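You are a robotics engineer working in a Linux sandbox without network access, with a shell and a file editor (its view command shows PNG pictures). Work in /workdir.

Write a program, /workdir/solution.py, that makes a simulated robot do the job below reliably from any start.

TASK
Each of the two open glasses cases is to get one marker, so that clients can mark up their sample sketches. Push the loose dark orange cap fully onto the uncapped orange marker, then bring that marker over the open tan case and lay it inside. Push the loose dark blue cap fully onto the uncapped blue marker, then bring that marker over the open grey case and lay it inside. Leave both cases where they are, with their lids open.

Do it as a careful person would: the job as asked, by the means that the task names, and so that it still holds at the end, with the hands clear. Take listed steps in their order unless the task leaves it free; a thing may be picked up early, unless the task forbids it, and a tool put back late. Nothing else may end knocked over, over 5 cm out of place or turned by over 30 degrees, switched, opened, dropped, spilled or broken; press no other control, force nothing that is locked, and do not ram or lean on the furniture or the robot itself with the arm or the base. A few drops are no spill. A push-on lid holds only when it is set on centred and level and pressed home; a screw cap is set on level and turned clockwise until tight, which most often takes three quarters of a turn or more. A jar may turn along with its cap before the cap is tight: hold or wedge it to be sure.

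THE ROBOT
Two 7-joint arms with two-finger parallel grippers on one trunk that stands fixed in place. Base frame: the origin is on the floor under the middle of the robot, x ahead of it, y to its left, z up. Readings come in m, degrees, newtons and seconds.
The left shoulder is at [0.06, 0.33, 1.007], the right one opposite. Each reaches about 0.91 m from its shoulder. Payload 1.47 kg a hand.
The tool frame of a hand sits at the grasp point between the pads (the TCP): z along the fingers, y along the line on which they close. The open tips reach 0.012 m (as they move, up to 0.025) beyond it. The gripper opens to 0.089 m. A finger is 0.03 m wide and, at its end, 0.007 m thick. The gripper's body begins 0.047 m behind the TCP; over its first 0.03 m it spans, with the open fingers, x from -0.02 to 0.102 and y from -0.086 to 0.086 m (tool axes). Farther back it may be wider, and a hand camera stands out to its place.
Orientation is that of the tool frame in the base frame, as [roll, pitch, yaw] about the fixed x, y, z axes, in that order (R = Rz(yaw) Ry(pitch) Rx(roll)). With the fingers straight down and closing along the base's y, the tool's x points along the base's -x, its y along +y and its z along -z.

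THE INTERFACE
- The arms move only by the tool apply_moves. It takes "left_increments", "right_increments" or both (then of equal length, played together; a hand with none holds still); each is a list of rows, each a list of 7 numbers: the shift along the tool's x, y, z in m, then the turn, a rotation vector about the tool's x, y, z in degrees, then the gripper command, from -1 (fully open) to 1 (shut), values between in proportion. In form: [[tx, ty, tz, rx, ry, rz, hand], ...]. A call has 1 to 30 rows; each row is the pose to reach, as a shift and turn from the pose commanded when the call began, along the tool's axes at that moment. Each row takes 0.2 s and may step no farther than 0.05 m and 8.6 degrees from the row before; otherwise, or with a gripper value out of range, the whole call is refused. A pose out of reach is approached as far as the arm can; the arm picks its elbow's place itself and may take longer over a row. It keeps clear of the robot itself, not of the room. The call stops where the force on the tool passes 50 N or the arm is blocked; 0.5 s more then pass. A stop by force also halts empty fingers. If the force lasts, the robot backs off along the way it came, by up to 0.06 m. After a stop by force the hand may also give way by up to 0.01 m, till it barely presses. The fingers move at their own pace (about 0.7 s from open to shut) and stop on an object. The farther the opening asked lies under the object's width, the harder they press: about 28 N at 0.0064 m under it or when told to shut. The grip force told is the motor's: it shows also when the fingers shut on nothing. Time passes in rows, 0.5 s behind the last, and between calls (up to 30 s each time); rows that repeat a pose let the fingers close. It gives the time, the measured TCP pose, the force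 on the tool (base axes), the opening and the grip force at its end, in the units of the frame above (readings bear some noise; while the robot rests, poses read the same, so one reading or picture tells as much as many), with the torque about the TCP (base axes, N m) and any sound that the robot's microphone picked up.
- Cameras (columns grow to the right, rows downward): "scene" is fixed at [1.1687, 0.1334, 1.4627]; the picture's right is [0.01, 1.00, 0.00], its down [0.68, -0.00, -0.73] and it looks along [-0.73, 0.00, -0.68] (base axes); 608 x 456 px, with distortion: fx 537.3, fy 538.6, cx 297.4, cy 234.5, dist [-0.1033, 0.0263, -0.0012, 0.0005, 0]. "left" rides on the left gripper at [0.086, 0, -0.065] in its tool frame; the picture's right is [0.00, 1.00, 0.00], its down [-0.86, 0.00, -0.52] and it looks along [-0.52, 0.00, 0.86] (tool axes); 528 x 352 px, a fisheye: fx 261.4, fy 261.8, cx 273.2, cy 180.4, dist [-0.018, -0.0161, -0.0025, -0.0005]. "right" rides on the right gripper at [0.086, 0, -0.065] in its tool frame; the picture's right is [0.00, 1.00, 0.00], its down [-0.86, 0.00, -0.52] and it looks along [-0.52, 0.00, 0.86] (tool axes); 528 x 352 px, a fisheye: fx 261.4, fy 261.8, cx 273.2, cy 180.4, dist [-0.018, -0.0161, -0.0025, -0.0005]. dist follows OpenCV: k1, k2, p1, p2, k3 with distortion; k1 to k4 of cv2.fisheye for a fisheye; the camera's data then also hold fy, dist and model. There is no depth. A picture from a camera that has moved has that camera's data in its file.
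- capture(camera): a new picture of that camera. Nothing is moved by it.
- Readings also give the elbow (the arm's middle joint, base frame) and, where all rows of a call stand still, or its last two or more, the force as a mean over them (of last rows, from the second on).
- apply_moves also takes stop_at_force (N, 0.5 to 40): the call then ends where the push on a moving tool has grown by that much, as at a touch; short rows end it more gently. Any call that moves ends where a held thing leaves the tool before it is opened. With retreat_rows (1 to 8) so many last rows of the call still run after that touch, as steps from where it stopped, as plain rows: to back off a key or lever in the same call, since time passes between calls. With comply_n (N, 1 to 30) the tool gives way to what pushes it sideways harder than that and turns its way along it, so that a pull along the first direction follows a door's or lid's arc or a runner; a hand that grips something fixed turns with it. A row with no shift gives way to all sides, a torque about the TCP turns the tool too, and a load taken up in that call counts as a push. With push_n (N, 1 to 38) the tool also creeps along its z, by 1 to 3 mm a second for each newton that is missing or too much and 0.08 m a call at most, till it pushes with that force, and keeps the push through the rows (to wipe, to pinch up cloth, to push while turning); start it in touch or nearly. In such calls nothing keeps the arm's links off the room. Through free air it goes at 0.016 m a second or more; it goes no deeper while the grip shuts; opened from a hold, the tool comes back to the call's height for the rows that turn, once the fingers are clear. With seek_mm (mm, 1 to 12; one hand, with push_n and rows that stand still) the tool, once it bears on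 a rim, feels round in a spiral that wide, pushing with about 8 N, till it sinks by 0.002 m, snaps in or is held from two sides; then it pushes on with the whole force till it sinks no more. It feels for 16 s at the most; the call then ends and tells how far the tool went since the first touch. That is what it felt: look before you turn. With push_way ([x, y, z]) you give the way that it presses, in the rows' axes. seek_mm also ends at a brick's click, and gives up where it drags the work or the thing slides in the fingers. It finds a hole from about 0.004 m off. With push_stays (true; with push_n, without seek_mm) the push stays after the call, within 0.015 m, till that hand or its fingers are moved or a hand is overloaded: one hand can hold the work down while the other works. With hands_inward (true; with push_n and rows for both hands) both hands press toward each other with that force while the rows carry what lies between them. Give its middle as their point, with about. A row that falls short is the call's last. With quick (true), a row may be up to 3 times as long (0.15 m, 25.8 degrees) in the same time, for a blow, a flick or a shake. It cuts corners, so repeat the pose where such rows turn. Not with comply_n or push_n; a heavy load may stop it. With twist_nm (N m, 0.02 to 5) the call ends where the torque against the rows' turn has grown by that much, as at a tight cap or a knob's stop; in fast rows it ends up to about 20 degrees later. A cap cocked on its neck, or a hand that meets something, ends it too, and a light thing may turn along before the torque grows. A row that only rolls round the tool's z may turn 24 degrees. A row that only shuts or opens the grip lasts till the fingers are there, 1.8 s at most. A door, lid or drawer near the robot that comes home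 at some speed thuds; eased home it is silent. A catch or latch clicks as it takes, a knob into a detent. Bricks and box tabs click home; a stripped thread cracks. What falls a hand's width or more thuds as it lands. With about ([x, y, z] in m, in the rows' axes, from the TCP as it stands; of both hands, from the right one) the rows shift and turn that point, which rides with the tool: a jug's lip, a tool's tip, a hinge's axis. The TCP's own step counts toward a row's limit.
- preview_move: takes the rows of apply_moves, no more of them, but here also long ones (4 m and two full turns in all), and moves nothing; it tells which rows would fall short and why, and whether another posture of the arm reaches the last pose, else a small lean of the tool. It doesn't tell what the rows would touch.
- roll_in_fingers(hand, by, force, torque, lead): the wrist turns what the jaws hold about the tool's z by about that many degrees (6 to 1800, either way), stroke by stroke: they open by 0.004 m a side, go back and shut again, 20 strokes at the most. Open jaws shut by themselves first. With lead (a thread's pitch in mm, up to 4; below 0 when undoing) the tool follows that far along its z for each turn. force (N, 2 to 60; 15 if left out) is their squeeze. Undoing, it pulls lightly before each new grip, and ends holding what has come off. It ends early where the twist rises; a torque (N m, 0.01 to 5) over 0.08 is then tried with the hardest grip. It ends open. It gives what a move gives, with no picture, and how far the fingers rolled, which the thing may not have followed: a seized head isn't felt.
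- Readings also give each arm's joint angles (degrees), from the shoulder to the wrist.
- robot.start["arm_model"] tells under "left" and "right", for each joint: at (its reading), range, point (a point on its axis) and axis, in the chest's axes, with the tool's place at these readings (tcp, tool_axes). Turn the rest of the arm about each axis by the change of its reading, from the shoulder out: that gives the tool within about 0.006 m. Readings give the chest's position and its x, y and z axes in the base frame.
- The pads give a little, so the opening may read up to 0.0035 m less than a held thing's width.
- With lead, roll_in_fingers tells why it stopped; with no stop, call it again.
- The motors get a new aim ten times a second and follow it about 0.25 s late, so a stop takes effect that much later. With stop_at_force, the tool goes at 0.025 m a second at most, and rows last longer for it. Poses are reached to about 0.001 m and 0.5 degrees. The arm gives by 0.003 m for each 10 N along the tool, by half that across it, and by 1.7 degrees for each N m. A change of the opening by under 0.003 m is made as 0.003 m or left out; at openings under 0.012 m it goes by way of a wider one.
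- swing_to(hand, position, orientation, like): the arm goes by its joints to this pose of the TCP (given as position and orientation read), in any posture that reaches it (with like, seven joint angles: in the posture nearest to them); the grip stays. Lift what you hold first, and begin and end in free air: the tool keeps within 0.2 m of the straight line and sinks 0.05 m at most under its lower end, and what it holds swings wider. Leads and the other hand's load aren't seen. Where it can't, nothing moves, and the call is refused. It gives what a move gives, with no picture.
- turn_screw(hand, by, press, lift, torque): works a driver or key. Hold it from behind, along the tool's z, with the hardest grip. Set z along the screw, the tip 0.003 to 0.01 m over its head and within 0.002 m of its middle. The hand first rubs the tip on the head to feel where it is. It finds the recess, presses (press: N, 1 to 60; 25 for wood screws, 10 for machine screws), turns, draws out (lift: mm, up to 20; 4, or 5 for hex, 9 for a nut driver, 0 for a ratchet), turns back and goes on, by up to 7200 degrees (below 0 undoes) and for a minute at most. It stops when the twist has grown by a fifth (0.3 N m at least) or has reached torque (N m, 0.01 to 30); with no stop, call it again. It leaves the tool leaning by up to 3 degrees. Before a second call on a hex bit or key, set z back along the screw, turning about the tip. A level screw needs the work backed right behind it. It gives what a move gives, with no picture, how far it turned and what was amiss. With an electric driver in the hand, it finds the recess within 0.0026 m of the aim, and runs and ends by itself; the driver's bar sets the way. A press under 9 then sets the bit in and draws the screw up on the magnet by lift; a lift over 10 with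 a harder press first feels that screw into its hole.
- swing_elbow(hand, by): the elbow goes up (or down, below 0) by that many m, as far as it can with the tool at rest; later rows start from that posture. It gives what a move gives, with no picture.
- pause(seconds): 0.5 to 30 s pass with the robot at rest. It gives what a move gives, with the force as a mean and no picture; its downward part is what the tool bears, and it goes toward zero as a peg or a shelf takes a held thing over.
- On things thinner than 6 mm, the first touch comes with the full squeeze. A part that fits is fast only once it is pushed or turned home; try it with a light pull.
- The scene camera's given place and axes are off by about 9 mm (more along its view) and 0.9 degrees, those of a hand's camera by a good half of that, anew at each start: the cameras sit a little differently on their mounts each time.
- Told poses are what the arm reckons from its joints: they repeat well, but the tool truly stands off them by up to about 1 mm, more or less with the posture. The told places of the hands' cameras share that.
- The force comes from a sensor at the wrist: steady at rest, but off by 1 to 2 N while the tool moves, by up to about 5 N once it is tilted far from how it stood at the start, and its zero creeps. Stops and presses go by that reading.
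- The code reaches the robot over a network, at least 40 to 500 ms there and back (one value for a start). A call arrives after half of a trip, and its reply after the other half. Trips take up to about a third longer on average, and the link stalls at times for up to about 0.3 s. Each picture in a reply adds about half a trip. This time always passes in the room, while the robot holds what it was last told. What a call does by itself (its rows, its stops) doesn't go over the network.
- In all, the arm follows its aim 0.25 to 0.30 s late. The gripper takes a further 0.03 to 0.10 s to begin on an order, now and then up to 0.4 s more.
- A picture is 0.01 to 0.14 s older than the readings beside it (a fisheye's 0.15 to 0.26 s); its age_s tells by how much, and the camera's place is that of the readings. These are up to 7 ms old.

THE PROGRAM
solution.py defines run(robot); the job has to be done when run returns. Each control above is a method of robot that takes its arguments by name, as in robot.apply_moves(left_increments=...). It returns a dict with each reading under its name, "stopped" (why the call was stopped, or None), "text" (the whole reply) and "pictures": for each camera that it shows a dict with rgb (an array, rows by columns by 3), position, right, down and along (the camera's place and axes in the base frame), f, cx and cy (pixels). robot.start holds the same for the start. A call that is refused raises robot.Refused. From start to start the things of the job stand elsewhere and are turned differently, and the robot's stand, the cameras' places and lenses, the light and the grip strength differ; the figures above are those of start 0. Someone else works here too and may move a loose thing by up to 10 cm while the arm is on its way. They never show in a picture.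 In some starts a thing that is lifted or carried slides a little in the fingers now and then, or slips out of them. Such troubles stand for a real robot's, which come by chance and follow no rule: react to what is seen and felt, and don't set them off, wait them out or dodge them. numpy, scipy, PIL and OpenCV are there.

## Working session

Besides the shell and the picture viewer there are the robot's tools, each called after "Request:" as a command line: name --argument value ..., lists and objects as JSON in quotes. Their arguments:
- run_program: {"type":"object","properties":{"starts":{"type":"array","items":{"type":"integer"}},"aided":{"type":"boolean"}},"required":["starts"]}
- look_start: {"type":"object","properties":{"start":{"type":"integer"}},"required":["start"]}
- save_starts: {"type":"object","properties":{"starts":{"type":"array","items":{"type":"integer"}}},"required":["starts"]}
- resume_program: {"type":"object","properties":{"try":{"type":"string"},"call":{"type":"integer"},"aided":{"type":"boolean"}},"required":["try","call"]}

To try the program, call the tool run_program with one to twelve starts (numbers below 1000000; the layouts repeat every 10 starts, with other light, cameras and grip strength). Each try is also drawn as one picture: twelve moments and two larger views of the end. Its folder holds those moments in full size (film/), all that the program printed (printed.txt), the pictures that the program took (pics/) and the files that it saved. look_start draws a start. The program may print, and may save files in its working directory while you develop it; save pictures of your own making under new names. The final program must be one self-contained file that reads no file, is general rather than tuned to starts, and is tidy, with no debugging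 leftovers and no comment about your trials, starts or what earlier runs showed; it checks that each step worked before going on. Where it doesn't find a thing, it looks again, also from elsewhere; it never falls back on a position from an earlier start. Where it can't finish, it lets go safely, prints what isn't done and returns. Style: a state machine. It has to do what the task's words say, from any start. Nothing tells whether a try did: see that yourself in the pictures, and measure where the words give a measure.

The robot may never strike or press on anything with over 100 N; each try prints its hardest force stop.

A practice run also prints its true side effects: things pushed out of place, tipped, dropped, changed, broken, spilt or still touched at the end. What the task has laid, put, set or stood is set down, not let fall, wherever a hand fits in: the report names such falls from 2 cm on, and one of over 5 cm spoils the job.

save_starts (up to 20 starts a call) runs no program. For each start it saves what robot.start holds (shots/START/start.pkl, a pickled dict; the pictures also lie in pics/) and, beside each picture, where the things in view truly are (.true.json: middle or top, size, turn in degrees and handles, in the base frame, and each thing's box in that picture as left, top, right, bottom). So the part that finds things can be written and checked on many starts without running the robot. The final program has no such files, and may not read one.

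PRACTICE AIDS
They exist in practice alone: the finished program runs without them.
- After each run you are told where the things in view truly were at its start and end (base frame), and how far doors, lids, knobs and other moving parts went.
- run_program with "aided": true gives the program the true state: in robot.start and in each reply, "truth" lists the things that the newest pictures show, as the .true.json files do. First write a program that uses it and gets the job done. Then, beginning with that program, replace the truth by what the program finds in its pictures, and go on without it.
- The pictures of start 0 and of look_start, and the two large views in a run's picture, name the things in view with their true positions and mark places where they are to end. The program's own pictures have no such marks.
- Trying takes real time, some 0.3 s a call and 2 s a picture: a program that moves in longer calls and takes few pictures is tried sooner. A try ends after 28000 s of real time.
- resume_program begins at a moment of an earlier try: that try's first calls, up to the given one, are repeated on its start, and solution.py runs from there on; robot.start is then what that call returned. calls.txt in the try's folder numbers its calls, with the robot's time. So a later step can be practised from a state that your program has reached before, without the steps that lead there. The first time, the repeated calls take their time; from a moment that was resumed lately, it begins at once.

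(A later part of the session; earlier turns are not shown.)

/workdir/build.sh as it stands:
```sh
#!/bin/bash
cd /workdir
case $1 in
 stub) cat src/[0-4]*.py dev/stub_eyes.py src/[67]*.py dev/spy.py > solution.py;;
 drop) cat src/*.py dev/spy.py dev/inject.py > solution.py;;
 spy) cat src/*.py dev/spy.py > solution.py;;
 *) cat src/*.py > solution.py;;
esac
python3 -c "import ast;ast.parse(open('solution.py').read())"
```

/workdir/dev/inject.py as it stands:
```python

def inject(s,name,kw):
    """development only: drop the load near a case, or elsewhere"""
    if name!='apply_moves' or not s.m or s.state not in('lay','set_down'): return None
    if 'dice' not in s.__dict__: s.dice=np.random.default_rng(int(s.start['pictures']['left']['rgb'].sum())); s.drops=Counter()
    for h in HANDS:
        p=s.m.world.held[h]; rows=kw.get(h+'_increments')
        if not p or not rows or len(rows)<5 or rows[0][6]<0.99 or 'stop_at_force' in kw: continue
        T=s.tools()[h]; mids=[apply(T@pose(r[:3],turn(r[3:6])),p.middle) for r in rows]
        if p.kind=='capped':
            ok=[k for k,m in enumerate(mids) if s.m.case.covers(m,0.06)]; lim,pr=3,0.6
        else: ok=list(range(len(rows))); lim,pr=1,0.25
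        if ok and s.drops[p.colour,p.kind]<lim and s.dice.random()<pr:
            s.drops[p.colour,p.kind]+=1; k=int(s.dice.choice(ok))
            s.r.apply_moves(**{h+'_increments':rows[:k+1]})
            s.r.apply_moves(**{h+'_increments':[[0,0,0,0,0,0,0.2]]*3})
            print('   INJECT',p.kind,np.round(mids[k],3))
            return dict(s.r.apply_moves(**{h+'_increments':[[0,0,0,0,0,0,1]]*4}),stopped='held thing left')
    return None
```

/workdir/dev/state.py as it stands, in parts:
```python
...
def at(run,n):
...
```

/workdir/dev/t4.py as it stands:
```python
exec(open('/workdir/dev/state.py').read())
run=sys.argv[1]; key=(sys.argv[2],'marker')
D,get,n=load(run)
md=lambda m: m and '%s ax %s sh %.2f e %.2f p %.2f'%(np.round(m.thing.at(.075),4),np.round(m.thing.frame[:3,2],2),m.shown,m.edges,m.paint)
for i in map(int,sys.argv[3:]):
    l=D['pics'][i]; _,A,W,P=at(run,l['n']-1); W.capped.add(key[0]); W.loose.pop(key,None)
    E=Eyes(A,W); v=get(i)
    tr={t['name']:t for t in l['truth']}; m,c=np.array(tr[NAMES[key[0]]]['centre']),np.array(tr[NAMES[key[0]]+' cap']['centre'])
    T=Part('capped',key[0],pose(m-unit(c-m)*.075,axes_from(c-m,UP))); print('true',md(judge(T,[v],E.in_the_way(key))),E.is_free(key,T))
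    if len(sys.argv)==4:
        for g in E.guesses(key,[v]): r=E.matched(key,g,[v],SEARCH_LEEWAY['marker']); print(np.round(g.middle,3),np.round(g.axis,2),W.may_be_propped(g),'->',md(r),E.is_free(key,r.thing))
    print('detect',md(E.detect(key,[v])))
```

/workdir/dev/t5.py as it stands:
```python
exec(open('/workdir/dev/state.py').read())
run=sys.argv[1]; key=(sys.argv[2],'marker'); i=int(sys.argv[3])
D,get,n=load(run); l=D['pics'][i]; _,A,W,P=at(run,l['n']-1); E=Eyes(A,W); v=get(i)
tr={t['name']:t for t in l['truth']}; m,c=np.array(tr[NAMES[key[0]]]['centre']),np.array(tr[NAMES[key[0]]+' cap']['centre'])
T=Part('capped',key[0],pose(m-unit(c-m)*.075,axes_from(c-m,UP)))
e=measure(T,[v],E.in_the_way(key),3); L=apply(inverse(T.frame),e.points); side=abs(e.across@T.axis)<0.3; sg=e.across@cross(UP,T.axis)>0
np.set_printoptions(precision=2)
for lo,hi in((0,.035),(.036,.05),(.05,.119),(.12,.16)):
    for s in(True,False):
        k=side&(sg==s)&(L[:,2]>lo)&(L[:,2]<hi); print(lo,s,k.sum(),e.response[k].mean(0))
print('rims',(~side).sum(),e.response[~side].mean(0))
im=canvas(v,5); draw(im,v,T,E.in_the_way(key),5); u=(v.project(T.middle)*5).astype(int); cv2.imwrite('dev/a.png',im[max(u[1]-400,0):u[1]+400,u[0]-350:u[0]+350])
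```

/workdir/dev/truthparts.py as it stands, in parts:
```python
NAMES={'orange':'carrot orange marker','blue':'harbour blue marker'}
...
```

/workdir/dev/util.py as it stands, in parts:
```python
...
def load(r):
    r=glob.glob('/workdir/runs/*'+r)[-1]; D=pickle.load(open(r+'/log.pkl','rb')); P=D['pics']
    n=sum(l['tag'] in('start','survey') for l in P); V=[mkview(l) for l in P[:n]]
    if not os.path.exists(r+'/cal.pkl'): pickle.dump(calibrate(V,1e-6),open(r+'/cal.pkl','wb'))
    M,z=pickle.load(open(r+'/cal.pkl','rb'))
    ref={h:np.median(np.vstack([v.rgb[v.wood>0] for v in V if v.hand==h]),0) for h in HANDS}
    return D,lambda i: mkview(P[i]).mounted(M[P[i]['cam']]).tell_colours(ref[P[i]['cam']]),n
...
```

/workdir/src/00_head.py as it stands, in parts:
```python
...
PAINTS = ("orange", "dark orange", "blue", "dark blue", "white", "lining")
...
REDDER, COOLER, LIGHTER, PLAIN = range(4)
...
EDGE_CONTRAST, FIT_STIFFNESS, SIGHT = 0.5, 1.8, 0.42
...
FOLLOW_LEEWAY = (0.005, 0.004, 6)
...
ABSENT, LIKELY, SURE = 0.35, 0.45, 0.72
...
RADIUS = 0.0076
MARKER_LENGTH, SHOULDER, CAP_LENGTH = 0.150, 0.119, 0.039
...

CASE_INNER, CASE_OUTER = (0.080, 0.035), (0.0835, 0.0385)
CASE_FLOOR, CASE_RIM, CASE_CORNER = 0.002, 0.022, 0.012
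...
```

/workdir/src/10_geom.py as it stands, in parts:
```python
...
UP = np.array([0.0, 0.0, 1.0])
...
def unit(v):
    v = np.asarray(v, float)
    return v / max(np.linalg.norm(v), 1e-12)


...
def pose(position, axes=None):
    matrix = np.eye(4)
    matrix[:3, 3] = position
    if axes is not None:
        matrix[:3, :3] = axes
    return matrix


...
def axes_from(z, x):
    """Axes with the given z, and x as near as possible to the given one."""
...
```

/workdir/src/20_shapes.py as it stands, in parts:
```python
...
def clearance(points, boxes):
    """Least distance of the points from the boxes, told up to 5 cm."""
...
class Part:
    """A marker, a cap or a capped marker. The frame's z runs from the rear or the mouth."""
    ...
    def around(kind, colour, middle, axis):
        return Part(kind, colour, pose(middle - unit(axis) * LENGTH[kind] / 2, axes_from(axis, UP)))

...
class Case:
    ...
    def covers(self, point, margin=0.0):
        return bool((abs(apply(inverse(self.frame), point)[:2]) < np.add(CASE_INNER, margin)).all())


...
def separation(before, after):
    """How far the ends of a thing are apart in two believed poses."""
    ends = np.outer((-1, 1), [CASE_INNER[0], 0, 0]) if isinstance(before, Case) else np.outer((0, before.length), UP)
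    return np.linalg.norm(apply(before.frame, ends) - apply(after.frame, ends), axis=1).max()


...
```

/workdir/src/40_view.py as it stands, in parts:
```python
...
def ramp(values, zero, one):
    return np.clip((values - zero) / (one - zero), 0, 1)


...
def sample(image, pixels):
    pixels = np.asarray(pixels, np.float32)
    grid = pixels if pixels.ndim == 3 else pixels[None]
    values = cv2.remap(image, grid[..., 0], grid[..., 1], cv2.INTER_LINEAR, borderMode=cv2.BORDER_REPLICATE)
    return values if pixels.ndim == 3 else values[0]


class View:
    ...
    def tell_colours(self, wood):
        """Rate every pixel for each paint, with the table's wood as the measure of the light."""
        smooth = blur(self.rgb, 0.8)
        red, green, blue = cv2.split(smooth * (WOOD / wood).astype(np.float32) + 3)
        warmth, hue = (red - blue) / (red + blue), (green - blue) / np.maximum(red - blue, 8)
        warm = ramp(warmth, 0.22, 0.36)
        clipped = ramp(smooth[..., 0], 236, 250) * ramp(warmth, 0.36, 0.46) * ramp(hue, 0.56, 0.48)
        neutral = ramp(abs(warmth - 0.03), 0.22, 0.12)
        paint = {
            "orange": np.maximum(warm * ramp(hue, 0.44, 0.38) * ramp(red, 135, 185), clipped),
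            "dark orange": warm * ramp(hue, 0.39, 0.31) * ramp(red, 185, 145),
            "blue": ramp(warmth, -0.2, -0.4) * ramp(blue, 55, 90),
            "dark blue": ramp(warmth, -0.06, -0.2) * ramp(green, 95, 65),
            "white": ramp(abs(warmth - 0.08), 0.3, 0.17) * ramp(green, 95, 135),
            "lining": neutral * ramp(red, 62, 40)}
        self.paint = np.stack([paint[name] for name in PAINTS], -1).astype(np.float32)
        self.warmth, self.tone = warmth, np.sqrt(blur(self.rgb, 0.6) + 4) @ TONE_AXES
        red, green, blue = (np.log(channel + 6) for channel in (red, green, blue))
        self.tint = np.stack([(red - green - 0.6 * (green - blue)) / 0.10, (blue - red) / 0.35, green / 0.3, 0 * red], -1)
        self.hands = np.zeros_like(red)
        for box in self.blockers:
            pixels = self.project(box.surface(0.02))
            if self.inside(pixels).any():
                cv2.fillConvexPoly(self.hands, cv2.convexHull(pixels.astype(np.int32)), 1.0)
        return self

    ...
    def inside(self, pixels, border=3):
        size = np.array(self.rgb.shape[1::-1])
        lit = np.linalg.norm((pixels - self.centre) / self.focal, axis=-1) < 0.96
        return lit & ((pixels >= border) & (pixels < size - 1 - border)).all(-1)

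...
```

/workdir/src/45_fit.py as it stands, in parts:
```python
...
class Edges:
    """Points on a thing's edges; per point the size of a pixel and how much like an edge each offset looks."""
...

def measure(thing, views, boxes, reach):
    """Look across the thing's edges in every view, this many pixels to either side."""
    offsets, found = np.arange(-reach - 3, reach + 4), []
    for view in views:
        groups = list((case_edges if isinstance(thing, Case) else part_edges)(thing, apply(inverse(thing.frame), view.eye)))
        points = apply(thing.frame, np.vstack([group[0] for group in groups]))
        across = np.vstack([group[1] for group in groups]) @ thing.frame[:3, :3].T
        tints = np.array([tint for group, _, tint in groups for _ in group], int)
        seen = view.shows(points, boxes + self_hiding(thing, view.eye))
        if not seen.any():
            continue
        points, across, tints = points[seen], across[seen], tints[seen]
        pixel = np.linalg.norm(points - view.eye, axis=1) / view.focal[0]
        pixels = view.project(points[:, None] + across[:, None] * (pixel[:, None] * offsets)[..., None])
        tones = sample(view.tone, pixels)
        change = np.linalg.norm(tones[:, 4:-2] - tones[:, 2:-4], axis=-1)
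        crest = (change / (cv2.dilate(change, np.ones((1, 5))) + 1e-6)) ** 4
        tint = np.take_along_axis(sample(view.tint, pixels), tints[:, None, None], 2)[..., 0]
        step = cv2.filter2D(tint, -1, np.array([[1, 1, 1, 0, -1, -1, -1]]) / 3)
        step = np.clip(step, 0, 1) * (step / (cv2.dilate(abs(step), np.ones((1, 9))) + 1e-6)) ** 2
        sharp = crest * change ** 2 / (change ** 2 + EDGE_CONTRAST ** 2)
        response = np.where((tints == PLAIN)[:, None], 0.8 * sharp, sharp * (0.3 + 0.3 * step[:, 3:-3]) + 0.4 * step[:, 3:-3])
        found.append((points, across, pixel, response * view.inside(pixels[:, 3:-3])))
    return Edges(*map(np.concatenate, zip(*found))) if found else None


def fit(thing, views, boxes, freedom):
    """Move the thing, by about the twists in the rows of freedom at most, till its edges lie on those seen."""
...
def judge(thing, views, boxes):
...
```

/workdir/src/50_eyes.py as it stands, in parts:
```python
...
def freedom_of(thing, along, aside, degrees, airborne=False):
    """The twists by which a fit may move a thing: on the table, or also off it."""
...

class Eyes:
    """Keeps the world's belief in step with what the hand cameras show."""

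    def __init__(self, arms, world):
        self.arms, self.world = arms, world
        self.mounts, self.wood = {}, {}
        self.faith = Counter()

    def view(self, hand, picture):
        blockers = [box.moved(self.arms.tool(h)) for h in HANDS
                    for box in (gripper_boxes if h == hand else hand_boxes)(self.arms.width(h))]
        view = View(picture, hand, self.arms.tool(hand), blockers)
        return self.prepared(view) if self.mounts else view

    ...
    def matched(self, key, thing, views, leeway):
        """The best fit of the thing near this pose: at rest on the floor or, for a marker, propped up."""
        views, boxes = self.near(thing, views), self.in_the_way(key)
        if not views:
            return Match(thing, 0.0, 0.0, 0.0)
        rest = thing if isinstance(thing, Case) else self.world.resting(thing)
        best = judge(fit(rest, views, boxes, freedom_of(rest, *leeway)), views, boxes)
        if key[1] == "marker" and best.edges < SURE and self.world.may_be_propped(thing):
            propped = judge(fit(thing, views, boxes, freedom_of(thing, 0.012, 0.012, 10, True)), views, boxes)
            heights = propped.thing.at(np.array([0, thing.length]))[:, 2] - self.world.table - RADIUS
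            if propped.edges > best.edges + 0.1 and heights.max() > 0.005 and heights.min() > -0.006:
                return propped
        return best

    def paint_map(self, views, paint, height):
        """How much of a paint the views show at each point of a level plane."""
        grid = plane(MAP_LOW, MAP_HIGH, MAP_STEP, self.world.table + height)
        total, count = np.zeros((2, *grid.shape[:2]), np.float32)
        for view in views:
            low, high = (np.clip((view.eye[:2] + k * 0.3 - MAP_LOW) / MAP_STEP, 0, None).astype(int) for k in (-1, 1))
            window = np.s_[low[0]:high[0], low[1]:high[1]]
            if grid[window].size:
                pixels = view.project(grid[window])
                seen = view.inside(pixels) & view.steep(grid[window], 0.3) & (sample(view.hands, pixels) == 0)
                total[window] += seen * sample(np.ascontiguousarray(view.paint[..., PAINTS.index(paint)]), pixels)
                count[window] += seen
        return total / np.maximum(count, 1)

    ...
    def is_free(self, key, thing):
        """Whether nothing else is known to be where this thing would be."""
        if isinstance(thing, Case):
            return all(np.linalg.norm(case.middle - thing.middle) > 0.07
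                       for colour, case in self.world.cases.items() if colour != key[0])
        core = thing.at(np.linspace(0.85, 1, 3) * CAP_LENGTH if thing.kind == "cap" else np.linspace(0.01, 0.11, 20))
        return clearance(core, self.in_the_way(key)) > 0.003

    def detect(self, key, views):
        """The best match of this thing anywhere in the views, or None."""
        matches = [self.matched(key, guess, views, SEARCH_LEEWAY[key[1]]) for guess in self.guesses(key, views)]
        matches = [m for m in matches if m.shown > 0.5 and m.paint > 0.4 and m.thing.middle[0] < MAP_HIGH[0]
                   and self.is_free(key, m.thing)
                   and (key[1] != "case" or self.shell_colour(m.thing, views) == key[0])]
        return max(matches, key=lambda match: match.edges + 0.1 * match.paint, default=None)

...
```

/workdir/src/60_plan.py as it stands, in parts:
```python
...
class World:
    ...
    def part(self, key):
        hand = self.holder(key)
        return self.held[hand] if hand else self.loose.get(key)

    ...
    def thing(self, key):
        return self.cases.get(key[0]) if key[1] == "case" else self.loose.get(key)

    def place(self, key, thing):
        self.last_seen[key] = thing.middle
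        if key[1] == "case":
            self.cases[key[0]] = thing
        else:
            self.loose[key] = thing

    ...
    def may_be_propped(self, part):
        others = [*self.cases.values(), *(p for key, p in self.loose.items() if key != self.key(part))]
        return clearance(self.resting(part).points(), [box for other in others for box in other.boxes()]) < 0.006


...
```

```bash
cd /workdir && export OMP_NUM_THREADS=1 OPENBLAS_NUM_THREADS=1 && python3 dev/t5.py 016_start44 orange 67; python3 dev/t4.py 016_start44 orange 67
```

```text
0 True 8 [0.05 0.04 0.02 0.03 0.12 0.29 0.24]
0 False 8 [0.   0.01 0.1  0.3  0.16 0.21 0.38]
0.036 True 4 [0.07 0.02 0.   0.01 0.09 0.3  0.17]
0.036 False 4 [0.   0.   0.07 0.3  0.13 0.   0.  ]
0.05 True 17 [0.06 0.04 0.   0.01 0.1  0.3  0.18]
0.05 False 17 [0.   0.   0.08 0.3  0.17 0.21 0.4 ]
0.12 True 10 [0.22 0.12 0.13 0.36 0.94 0.55 0.2 ]
0.12 False 10 [0.2  0.19 0.54 0.59 0.34 0.19 0.1 ]
rims 43 [0.1  0.17 0.39 0.43 0.31 0.26 0.17]
true [0.612 0.299 0.772] ax [ 0.77 -0.61  0.16] sh 1.00 e 0.48 p 0.90 True
[0.61  0.3   0.758] [-0.81  0.59  0.  ] True -> [0.6151 0.2954 0.7596] ax [-0.79  0.61  0.  ] sh 0.96 e 0.37 p 0.40 False
[0.61  0.3   0.758] [ 0.81 -0.59 -0.  ] True -> [0.6119 0.2999 0.7718] ax [ 0.78 -0.62  0.07] sh 1.00 e 0.50 p 0.93 True
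[0.589 0.315 0.758] [-0.81  0.59  0.  ] True -> [0.5889 0.3201 0.7596] ax [-0.81  0.59  0.  ] sh 0.99 e 0.34 p 0.43 True
[0.589 0.315 0.758] [ 0.81 -0.59 -0.  ] True -> [0.6104 0.2976 0.7596] ax [ 0.79 -0.61  0.  ] sh 0.96 e 0.40 p 0.81 True
[0.646 0.273 0.758] [-0.81  0.59  0.  ] True -> [0.6589 0.259  0.7596] ax [-0.82  0.57  0.  ] sh 0.96 e 0.38 p 0.26 False
[0.646 0.273 0.758] [ 0.81 -0.59 -0.  ] True -> [0.6509 0.265  0.7596] ax [ 0.82 -0.57  0.  ] sh 0.96 e 0.33 p 0.19 False
[0.616 0.297 0.772] [-0.81  0.59  0.  ] True -> [0.6149 0.2951 0.7596] ax [-0.79  0.61  0.  ] sh 0.96 e 0.37 p 0.40 False
[0.616 0.297 0.772] [ 0.81 -0.59 -0.  ] True -> [0.6135 0.3016 0.7704] ax [ 0.76 -0.65  0.1 ] sh 1.00 e 0.50 p 0.78 True
[0.595 0.312 0.772] [-0.81  0.59  0.  ] True -> [0.5958 0.3149 0.7596] ax [-0.8   0.59  0.  ] sh 0.97 e 0.29 p 0.43 True
[0.595 0.312 0.772] [ 0.81 -0.59 -0.  ] True -> [0.6095 0.3016 0.7596] ax [ 0.78 -0.62  0.  ] sh 0.95 e 0.39 p 0.93 True
[0.652 0.27  0.772] [-0.81  0.59  0.  ] True -> [0.6591 0.2587 0.7576] ax [-0.82  0.57  0.  ] sh 0.96 e 0.38 p 0.26 False
[0.652 0.27  0.772] [ 0.81 -0.59 -0.  ] True -> [0.6473 0.2673 0.7576] ax [ 0.82 -0.58  0.  ] sh 0.96 e 0.34 p 0.23 False
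detect [0.6119 0.2999 0.7718] ax [ 0.78 -0.62  0.07] sh 1.00 e 0.50 p 0.93
```

View /workdir/dev/a.png

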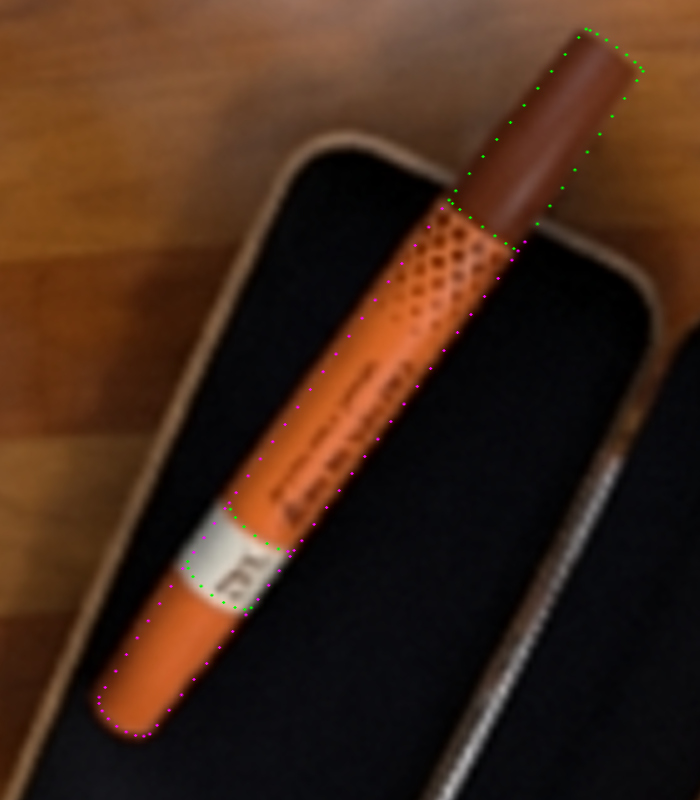

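```bash
cd /workdir && export OMP_NUM_THREADS=1 OPENBLAS_NUM_THREADS=1 && cat > dev/t6.py <<'E'
exec(open('/workdir/dev/state.py').read())
# scores of capped markers in/at the cases: fit from the true pose, and fresh detection
for run in sys.argv[1:]:
    D,get,n=load(run); out={}
    for i,l in enumerate(D['pics']):
        if i<n: continue
        tr={t['name']:t for t in l['truth']}
        for col in('orange','blue'):
            m,c=tr.get(NAMES[col]),tr.get(NAMES[col]+' cap')
            if not(m and c): continue
            m,c=np.array(m['centre']),np.array(c['centre'])
            if abs(np.linalg.norm(m-c)-0.0637)>0.001 or any(p and p[1]==col for p in l['belief']['held'].values()): continue
            _,A,W,P=at(run,l['n']-1)
            if not any(k.covers(m,0.02) for k in W.cases.values()): continue
            if len(out.get(col,[]))>=3: continue
            key=(col,'marker'); W.capped.add(col); W.loose.pop(key,None); W.loose.pop((col,'cap'),None); E=Eyes(A,W); v=get(i)
            T=Part('capped',col,pose(m-unit(c-m)*.075,axes_from(c-m,UP)))
            f=E.matched(key,T,[v],FOLLOW_LEEWAY)
            if f.shown<0.5: continue
            d=E.detect(key,[v])
            out.setdefault(col,[]).append('%d: %.2f/%.2f %.0fmm, det %s'%(i,f.edges,f.paint,1000*separation(T,f.thing),d and '%.2f %.0fmm'%(d.edges,1000*separation(T,d.thing))))
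    print(run,out)
E
python3 dev/t6.py 013_start27 013_start28 014_start34 014_start36 014_start37 014_start38 016_start44 016_start50
```

```text
013_start27 {'orange': ['38: 0.46/0.90 1mm, det 0.46 1mm', '44: 0.53/0.71 1mm, det 0.53 1mm', '45: 0.55/0.62 2mm, det 0.56 1mm'], 'blue': ['71: 0.71/0.76 2mm, det 0.72 1mm']}
013_start28 {'orange': ['40: 0.49/0.91 1mm, det 0.50 1mm'], 'blue': ['71: 0.67/0.89 1mm, det 0.70 2mm']}
014_start34 {'orange': ['49: 0.52/0.66 1mm, det 0.51 1mm'], 'blue': ['85: 0.65/0.69 2mm, det 0.66 2mm']}
014_start36 {'orange': ['38: 0.45/0.92 1mm, det 0.53 7mm', '44: 0.53/0.62 4mm, det 0.53 5mm', '45: 0.52/0.64 5mm, det 0.48 2mm'], 'blue': ['86: 0.71/0.84 1mm, det 0.71 1mm']}
014_start37 {'orange': ['40: 0.50/0.83 4mm, det 0.49 1mm', '46: 0.53/0.77 1mm, det 0.55 1mm', '47: 0.54/0.70 1mm, det 0.54 1mm'], 'blue': ['73: 0.69/0.73 1mm, det 0.69 1mm']}
014_start38 {'orange': ['38: 0.47/0.90 1mm, det 0.50 2mm'], 'blue': ['69: 0.70/0.91 1mm, det 0.72 1mm']}
016_start44 {'orange': ['67: 0.51/0.94 5mm, det 0.50 7mm', '68: 0.45/0.88 25mm, det 0.45 26mm', '70: 0.44/0.89 27mm, det 0.45 27mm'], 'blue': ['261: 0.66/0.86 1mm, det 0.67 1mm']}
016_start50 {'orange': ['41: 0.46/0.89 2mm, det 0.45 1mm'], 'blue': ['75: 0.69/0.87 1mm, det 0.70 2mm', '76: 0.68/0.76 1mm, det 0.73 1mm', '77: 0.69/0.71 1mm, det 0.69 1mm']}
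```

```bash
cd /workdir && export OMP_NUM_THREADS=1 OPENBLAS_NUM_THREADS=1 && cp -r src src_bak2 && python3 - <<'E'
p='src/45_fit.py'; s=open(p).read()
old=s[s.index("        tones = sample(view.tone, pixels)"):s.index("    return Edges(*map")]
new='''        response = edge_response(view, pixels, tints)
        if isinstance(thing, Part):
            response = np.maximum(response, lining_response(view, pixels, thing.colour) * (tints != PLAIN)[:, None])
        found.append((points, across, pixel, response * view.inside(pixels[:, 3:-3])))
'''
s=s.replace(old,new)
s=s.replace('''def measure(thing, views, boxes, reach):''','''def sharpness(view, pixels):
    """Along each row of pixels, less three at either end: how much a place is the crest of a change in tone."""
    tones = sample(view.tone, pixels)
    change = np.linalg.norm(tones[:, 4:-2] - tones[:, 2:-4], axis=-1)
    crest = (change / (cv2.dilate(change, np.ones((1, 5))) + 1e-6)) ** 4
    return crest * change ** 2 / (change ** 2 + EDGE_CONTRAST ** 2)


def tint_step(view, pixels, tints):
    """Along the same rows: how much the tint expected within ends at a place."""
    tint = np.take_along_axis(sample(view.tint, pixels), tints[:, None, None], 2)[..., 0]
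    step = cv2.filter2D(tint, -1, np.array([[1, 1, 1, 0, -1, -1, -1]]) / 3)
    return (np.clip(step, 0, 1) * (step / (cv2.dilate(abs(step), np.ones((1, 9))) + 1e-6)) ** 2)[:, 3:-3]


def lining_step(view, pixels, colour):
    """Along the same rows: how much a paint gives way to a case's lining, which is too dark to show a tint."""
    paint = sample(view.paint[..., [PAINTS.index(colour), PAINTS.index("dark " + colour)]].max(-1), pixels)
    return paint[:, :-6] * sample(view.dark, pixels)[:, 6:]


def measure(thing, views, boxes, reach):''')
s=s.replace(new,'''        sharp, step = sharpness(view, pixels), tint_step(view, pixels, tints)
        response = np.where((tints == PLAIN)[:, None], 0.8 * sharp, sharp * (0.3 + 0.3 * step) + 0.4 * step)
        if isinstance(thing, Part):
            response = np.maximum(response, sharp * lining_step(view, pixels, thing.colour))
        found.append((points, across, pixel, response * view.inside(pixels[:, 3:-3])))
''')
s=s.replace('''    paint = sample(view.paint[..., [PAINTS.index(colour), PAINTS.index("dark " + colour)]].max(-1), pixels)
    return paint[:, :-6] * sample(view.dark, pixels)[:, 6:]''','''    paints = sample(view.paint, pixels)
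    return paints[:, :-6, [PAINTS.index(colour), PAINTS.index("dark " + colour)]].max(-1) * sample(view.dark, pixels)[:, 6:]''')
open(p,'w').write(s)
p='src/40_view.py'; s=open(p).read()
s=s.replace('''        self.warmth, self.tone = warmth,''','''        self.dark = ramp(np.maximum(red, blue), 45, 30)
        self.warmth, self.tone = warmth,''')
open(p,'w').write(s)
E
python3 dev/t5.py 016_start44 orange 67;python3 dev/t6.py 013_start27 013_start28 014_start34 014_start36 014_start37 014_start38 016_start44 016_start50
```

```text
0 True 8 [0.05 0.04 0.02 0.04 0.22 0.64 0.39]
0 False 8 [0.   0.01 0.27 0.9  0.43 0.21 0.38]
0.036 True 4 [0.07 0.02 0.   0.01 0.1  0.3  0.17]
0.036 False 4 [0.   0.   0.1  0.43 0.17 0.   0.  ]
0.05 True 17 [0.06 0.04 0.   0.02 0.25 0.55 0.25]
0.05 False 17 [0.   0.01 0.23 0.75 0.34 0.21 0.4 ]
0.12 True 10 [0.22 0.12 0.13 0.36 0.94 0.55 0.2 ]
0.12 False 10 [0.2  0.2  0.57 0.66 0.35 0.19 0.1 ]
rims 43 [0.1  0.17 0.39 0.48 0.38 0.27 0.17]
013_start27 {'orange': ['38: 0.76/0.93 8mm, det 0.68 1mm', '44: 0.76/0.72 1mm, det 0.77 1mm', '45: 0.74/0.70 1mm, det 0.76 1mm'], 'blue': ['71: 0.76/0.76 2mm, det 0.78 1mm']}
013_start28 {'orange': ['40: 0.74/0.91 1mm, det 0.75 1mm'], 'blue': ['71: 0.74/0.89 2mm, det 0.76 1mm']}
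014_start34 {'orange': ['49: 0.66/0.64 2mm, det 0.65 2mm'], 'blue': ['85: 0.71/0.72 2mm, det 0.72 1mm']}
014_start36 {'orange': ['38: 0.65/0.93 2mm, det 0.65 2mm', '44: 0.77/0.75 3mm, det 0.77 3mm', '45: 0.74/0.80 2mm, det 0.75 3mm'], 'blue': ['86: 0.75/0.85 1mm, det 0.75 1mm']}
014_start37 {'orange': ['40: 0.75/0.92 1mm, det 0.77 1mm', '46: 0.76/0.80 2mm, det 0.76 2mm', '47: 0.75/0.79 2mm, det 0.75 3mm'], 'blue': ['73: 0.69/0.74 1mm, det 0.72 1mm']}
014_start38 {'orange': ['38: 0.69/0.89 1mm, det 0.70 1mm'], 'blue': ['69: 0.78/0.91 1mm, det 0.77 1mm']}
016_start44 {'orange': ['67: 0.57/0.92 26mm, det 0.58 26mm', '68: 0.63/0.90 25mm, det 0.64 25mm', '70: 0.66/0.91 27mm, det 0.68 27mm'], 'blue': ['261: 0.70/0.86 1mm, det 0.71 1mm']}
016_start50 {'orange': ['41: 0.73/0.89 2mm, det 0.75 1mm'], 'blue': ['75: 0.75/0.87 1mm, det 0.75 1mm', '76: 0.76/0.75 1mm, det 0.76 1mm', '77: 0.71/0.71 1mm, det 0.72 1mm']}
```

```bash
cd /workdir && export OMP_NUM_THREADS=1 OPENBLAS_NUM_THREADS=1 && python3 - <<'E'
p='src/50_eyes.py'; s=open(p).read()
old=s[s.index('        if key[1] == "marker" and best.edges < SURE'):s.index("    def paint_map")]
new='''        if key[1] == "marker" and self.world.may_be_propped(best.thing):
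            sunk = not self.is_free(key, best.thing)
            if sunk or best.edges < SURE:
                seeds = [raised(best.thing, views[0].eye, ends) for ends in PROPS if best.paint > 0.5]
                propped = self.propped(key, [thing, *seeds], views, boxes)
                if propped and propped.edges > best.edges + (-0.05 if sunk else 0.1):
                    return propped
        return best

    def propped(self, key, seeds, views, boxes):
        """The best fit, from these poses on, of a marker that has an end off the floor; None if there's none."""
        matches = []
        for seed in seeds:
            marker = fit(seed, views, boxes, freedom_of(seed, 0.012, 0.008, 6, airborne=True))
            heights = marker.at(np.array([0, marker.length]))[:, 2] - self.world.table - RADIUS
            if heights.max() > 0.007 and heights.min() > -0.006 and self.is_free(key, marker):
                matches.append(judge(marker, views, boxes))
        return max(matches, key=lambda match: match.edges, default=None)

'''
s=s.replace(old,new)
s=s.replace('''class Eyes:''','''def raised(part, eye, heights):
    """The part with its two ends lifted by these heights, each along its line of sight."""
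    ends = part.at(np.array([0, part.length]))
    ends += (eye - ends) * (np.array(heights) / (eye - ends)[:, 2])[:, None]
    return Part.around(part.kind, part.colour, ends.mean(0), ends[1] - ends[0])


class Eyes:''')
s=s.replace('''        core = thing.at(np.linspace(0.85, 1, 3) * CAP_LENGTH if thing.kind == "cap" else np.linspace(0.01, 0.11, 20))
''','''        core = thing.at(np.arange(*CORE[thing.kind], 0.003))
''')
open(p,'w').write(s)
p='src/00_head.py'; s=open(p).read()
s=s.replace('''CASE_INNER, CASE_OUTER =''','''# The stretch of a part's axis that nothing else can share, and heights of the ends of a marker that is propped up.
CORE = {"marker": (0.01, 0.11), "cap": (0.033, 0.04), "capped": (0.01, 0.149)}
PROPS = ((0.0, 0.026), (0.026, 0.0), (0.022, 0.022))

CASE_INNER, CASE_OUTER =''')
open(p,'w').write(s)
E
time python3 dev/t6.py 013_start27 013_start28 014_start34 014_start36 014_start37 014_start38 016_start44 016_start50; python3 dev/t4.py 016_start44 orange 67 68 69 70 71 72 73 74 75 76 77 78 79 80
```

```text
013_start27 {'orange': ['38: 0.66/0.92 1mm, det 0.68 1mm', '44: 0.76/0.72 1mm, det 0.77 1mm', '45: 0.74/0.70 1mm, det 0.76 1mm'], 'blue': ['71: 0.76/0.76 2mm, det 0.79 11mm']}
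013_start28 {'orange': ['40: 0.74/0.91 1mm, det 0.75 1mm'], 'blue': ['71: 0.74/0.89 2mm, det 0.76 1mm']}
014_start34 {'orange': ['49: 0.66/0.64 2mm, det 0.65 2mm'], 'blue': ['85: 0.71/0.72 2mm, det 0.72 1mm']}
014_start36 {'orange': ['38: 0.65/0.93 2mm, det 0.65 2mm', '44: 0.77/0.75 3mm, det 0.82 19mm', '45: 0.74/0.80 2mm, det 0.75 3mm'], 'blue': ['86: 0.75/0.85 1mm, det 0.75 1mm']}
014_start37 {'orange': ['40: 0.75/0.92 1mm, det 0.77 1mm', '46: 0.76/0.80 2mm, det 0.76 2mm', '47: 0.75/0.79 2mm, det 0.75 3mm'], 'blue': ['73: 0.69/0.74 1mm, det 0.72 1mm']}
014_start38 {'orange': ['38: 0.69/0.89 1mm, det 0.70 1mm'], 'blue': ['69: 0.78/0.91 1mm, det 0.77 1mm']}
016_start44 {'orange': ['67: 0.68/0.93 3mm, det 0.67 2mm', '68: 0.67/0.91 8mm, det 0.68 8mm', '70: 0.68/0.92 3mm, det 0.68 3mm'], 'blue': ['261: 0.70/0.86 1mm, det 0.71 1mm']}
016_start50 {'orange': ['41: 0.73/0.89 2mm, det 0.75 1mm'], 'blue': ['75: 0.75/0.87 1mm, det 0.75 1mm', '76: 0.76/0.75 1mm, det 0.76 1mm', '77: 0.71/0.71 1mm, det 0.72 1mm']}
true [0.612 0.299 0.772] ax [ 0.77 -0.61  0.16] sh 1.00 e 0.69 p 0.90 True
detect [0.6117 0.2999 0.7726] ax [ 0.78 -0.61  0.14] sh 1.00 e 0.67 p 0.93
true [0.612 0.299 0.772] ax [ 0.77 -0.61  0.16] sh 1.00 e 0.67 p 0.88 True
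detect [0.6119 0.3002 0.7738] ax [ 0.78 -0.62  0.08] sh 1.00 e 0.68 p 0.92
true [0.612 0.299 0.772] ax [ 0.77 -0.61  0.16] sh 0.67 e 0.72 p 0.82 True
detect None
true [0.612 0.299 0.772] ax [ 0.77 -0.61  0.16] sh 1.00 e 0.70 p 0.88 True
detect [0.6124 0.2997 0.7737] ax [ 0.78 -0.61  0.14] sh 1.00 e 0.68 p 0.92
true [0.612 0.299 0.772] ax [ 0.77 -0.61  0.16] sh 0.00 e 0.00 p 0.00 True
detect None
true [0.612 0.299 0.772] ax [ 0.77 -0.61  0.16] sh 1.00 e 0.66 p 0.83 True
detect [0.6118 0.3014 0.7757] ax [ 0.77 -0.63  0.11] sh 1.00 e 0.70 p 0.80
true [0.612 0.299 0.772] ax [ 0.77 -0.61  0.16] sh 0.00 e 0.00 p 0.00 True
detect [ 0.4987 -0.4854  0.7576] ax [-0.49 -0.87  0.  ] sh 0.82 e 0.18 p 0.44
true [0.612 0.299 0.772] ax [ 0.77 -0.61  0.16] sh 0.00 e 0.00 p 0.00 True
detect None
true [0.612 0.299 0.772] ax [ 0.77 -0.61  0.16] sh 1.00 e 0.61 p 0.69 True
detect [0.6123 0.2999 0.7731] ax [ 0.77 -0.61  0.15] sh 1.00 e 0.60 p 0.73
true [0.612 0.299 0.772] ax [ 0.77 -0.61  0.16] sh 0.47 e 0.57 p 0.52 True
detect None
true [0.612 0.299 0.772] ax [ 0.77 -0.61  0.16] sh 1.00 e 0.66 p 0.70 True
detect [0.6127 0.3007 0.7741] ax [ 0.73 -0.68  0.03] sh 1.00 e 0.69 p 0.69
true [0.612 0.299 0.772] ax [ 0.77 -0.61  0.16] sh 0.00 e 0.00 p 0.00 True
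detect None
true [0.612 0.299 0.772] ax [ 0.77 -0.61  0.16] sh 1.00 e 0.66 p 0.87 True
detect [0.6117 0.3    0.7732] ax [ 0.77 -0.61  0.15] sh 1.00 e 0.66 p 0.92
true [0.612 0.299 0.772] ax [ 0.77 -0.61  0.16] sh 1.00 e 0.71 p 0.91 True
detect [0.6118 0.3007 0.7737] ax [ 0.78 -0.62  0.09] sh 1.00 e 0.68 p 0.96
real	1m12.522s
user	1m2.864s
sys	0m5.032s
```

```bash
cd /workdir && export OMP_NUM_THREADS=1 OPENBLAS_NUM_THREADS=1 && python3 - <<'E'
p='src/50_eyes.py'; s=open(p).read()
s=s.replace('''            if heights.max() > 0.007 and heights.min() > -0.006 and self.is_free(key, marker):
''','''            borne = clearance(marker.at(np.arange(0.008, marker.length - 0.008, 0.003)) - UP * RADIUS, boxes) < 0.004
            if borne and heights.max() > 0.007 and heights.min() > -0.006 and self.is_free(key, marker):
''')
s=s.replace("of a marker that has an end off the floor;","of a marker that lies across something;")
open(p,'w').write(s)
E
time python3 dev/t6.py 013_start27 014_start36 014_start37 016_start44 014_start39 014_start40 014_start41 014_start42 014_start43; python3 dev/t4.py 016_start44 orange 67 68 70 72 75 77 79 80 | grep detect
```

```text
013_start27 {'orange': ['38: 0.66/0.92 1mm, det 0.68 1mm', '44: 0.76/0.72 1mm, det 0.77 1mm', '45: 0.74/0.70 1mm, det 0.76 1mm'], 'blue': ['71: 0.76/0.76 2mm, det 0.78 1mm']}
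014_start36 {'orange': ['38: 0.65/0.93 2mm, det 0.65 2mm', '44: 0.77/0.75 3mm, det 0.77 3mm', '45: 0.74/0.80 2mm, det 0.75 3mm'], 'blue': ['86: 0.75/0.85 1mm, det 0.75 1mm']}
014_start37 {'orange': ['40: 0.75/0.92 1mm, det 0.77 1mm', '46: 0.76/0.80 2mm, det 0.76 2mm', '47: 0.75/0.79 2mm, det 0.75 3mm'], 'blue': ['73: 0.69/0.74 1mm, det 0.72 1mm']}
016_start44 {'orange': ['67: 0.68/0.93 3mm, det 0.67 2mm', '68: 0.67/0.91 8mm, det 0.68 8mm', '70: 0.68/0.92 3mm, det 0.68 3mm'], 'blue': ['261: 0.70/0.86 1mm, det 0.71 1mm']}
014_start39 {'orange': ['38: 0.67/0.61 3mm, det 0.68 1mm'], 'blue': ['69: 0.71/0.74 1mm, det 0.72 1mm']}
014_start40 {'orange': ['37: 0.75/0.92 1mm, det 0.75 1mm'], 'blue': ['70: 0.67/0.81 1mm, det 0.69 1mm']}
014_start41 {'orange': ['38: 0.74/0.91 1mm, det 0.74 1mm', '49: 0.72/0.73 2mm, det 0.35 306mm'], 'blue': ['69: 0.72/0.82 2mm, det 0.71 2mm']}
014_start42 {'orange': ['38: 0.69/0.88 2mm, det 0.73 1mm', '44: 0.63/0.60 2mm, det 0.65 1mm', '45: 0.65/0.58 2mm, det 0.66 2mm'], 'blue': ['69: 0.72/0.72 1mm, det 0.74 1mm']}
014_start43 {'orange': ['39: 0.69/0.92 1mm, det 0.72 1mm', '47: 0.79/0.67 2mm, det 0.81 2mm', '48: 0.69/0.30 4mm, det None'], 'blue': ['70: 0.75/0.79 1mm, det 0.74 1mm']}
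detect [0.6117 0.2999 0.7726] ax [ 0.78 -0.61  0.14] sh 1.00 e 0.67 p 0.93
detect [0.6119 0.3002 0.7738] ax [ 0.78 -0.62  0.08] sh 1.00 e 0.68 p 0.92
detect [0.6124 0.2997 0.7737] ax [ 0.78 -0.61  0.14] sh 1.00 e 0.68 p 0.92
detect [0.6118 0.3014 0.7757] ax [ 0.77 -0.63  0.11] sh 1.00 e 0.70 p 0.80
detect [0.6123 0.2999 0.7731] ax [ 0.77 -0.61  0.15] sh 1.00 e 0.60 p 0.73
detect [0.6127 0.3007 0.7741] ax [ 0.73 -0.68  0.03] sh 1.00 e 0.69 p 0.69
detect [0.6117 0.3    0.7732] ax [ 0.77 -0.61  0.15] sh 1.00 e 0.66 p 0.92
detect [0.6118 0.3007 0.7737] ax [ 0.78 -0.62  0.09] sh 1.00 e 0.68 p 0.96
real	1m27.019s
user	1m14.780s
sys	0m5.196s
```

```bash
cd /workdir && export OMP_NUM_THREADS=1 OPENBLAS_NUM_THREADS=1 && ./build.sh drop
```

```text
(no output)
```

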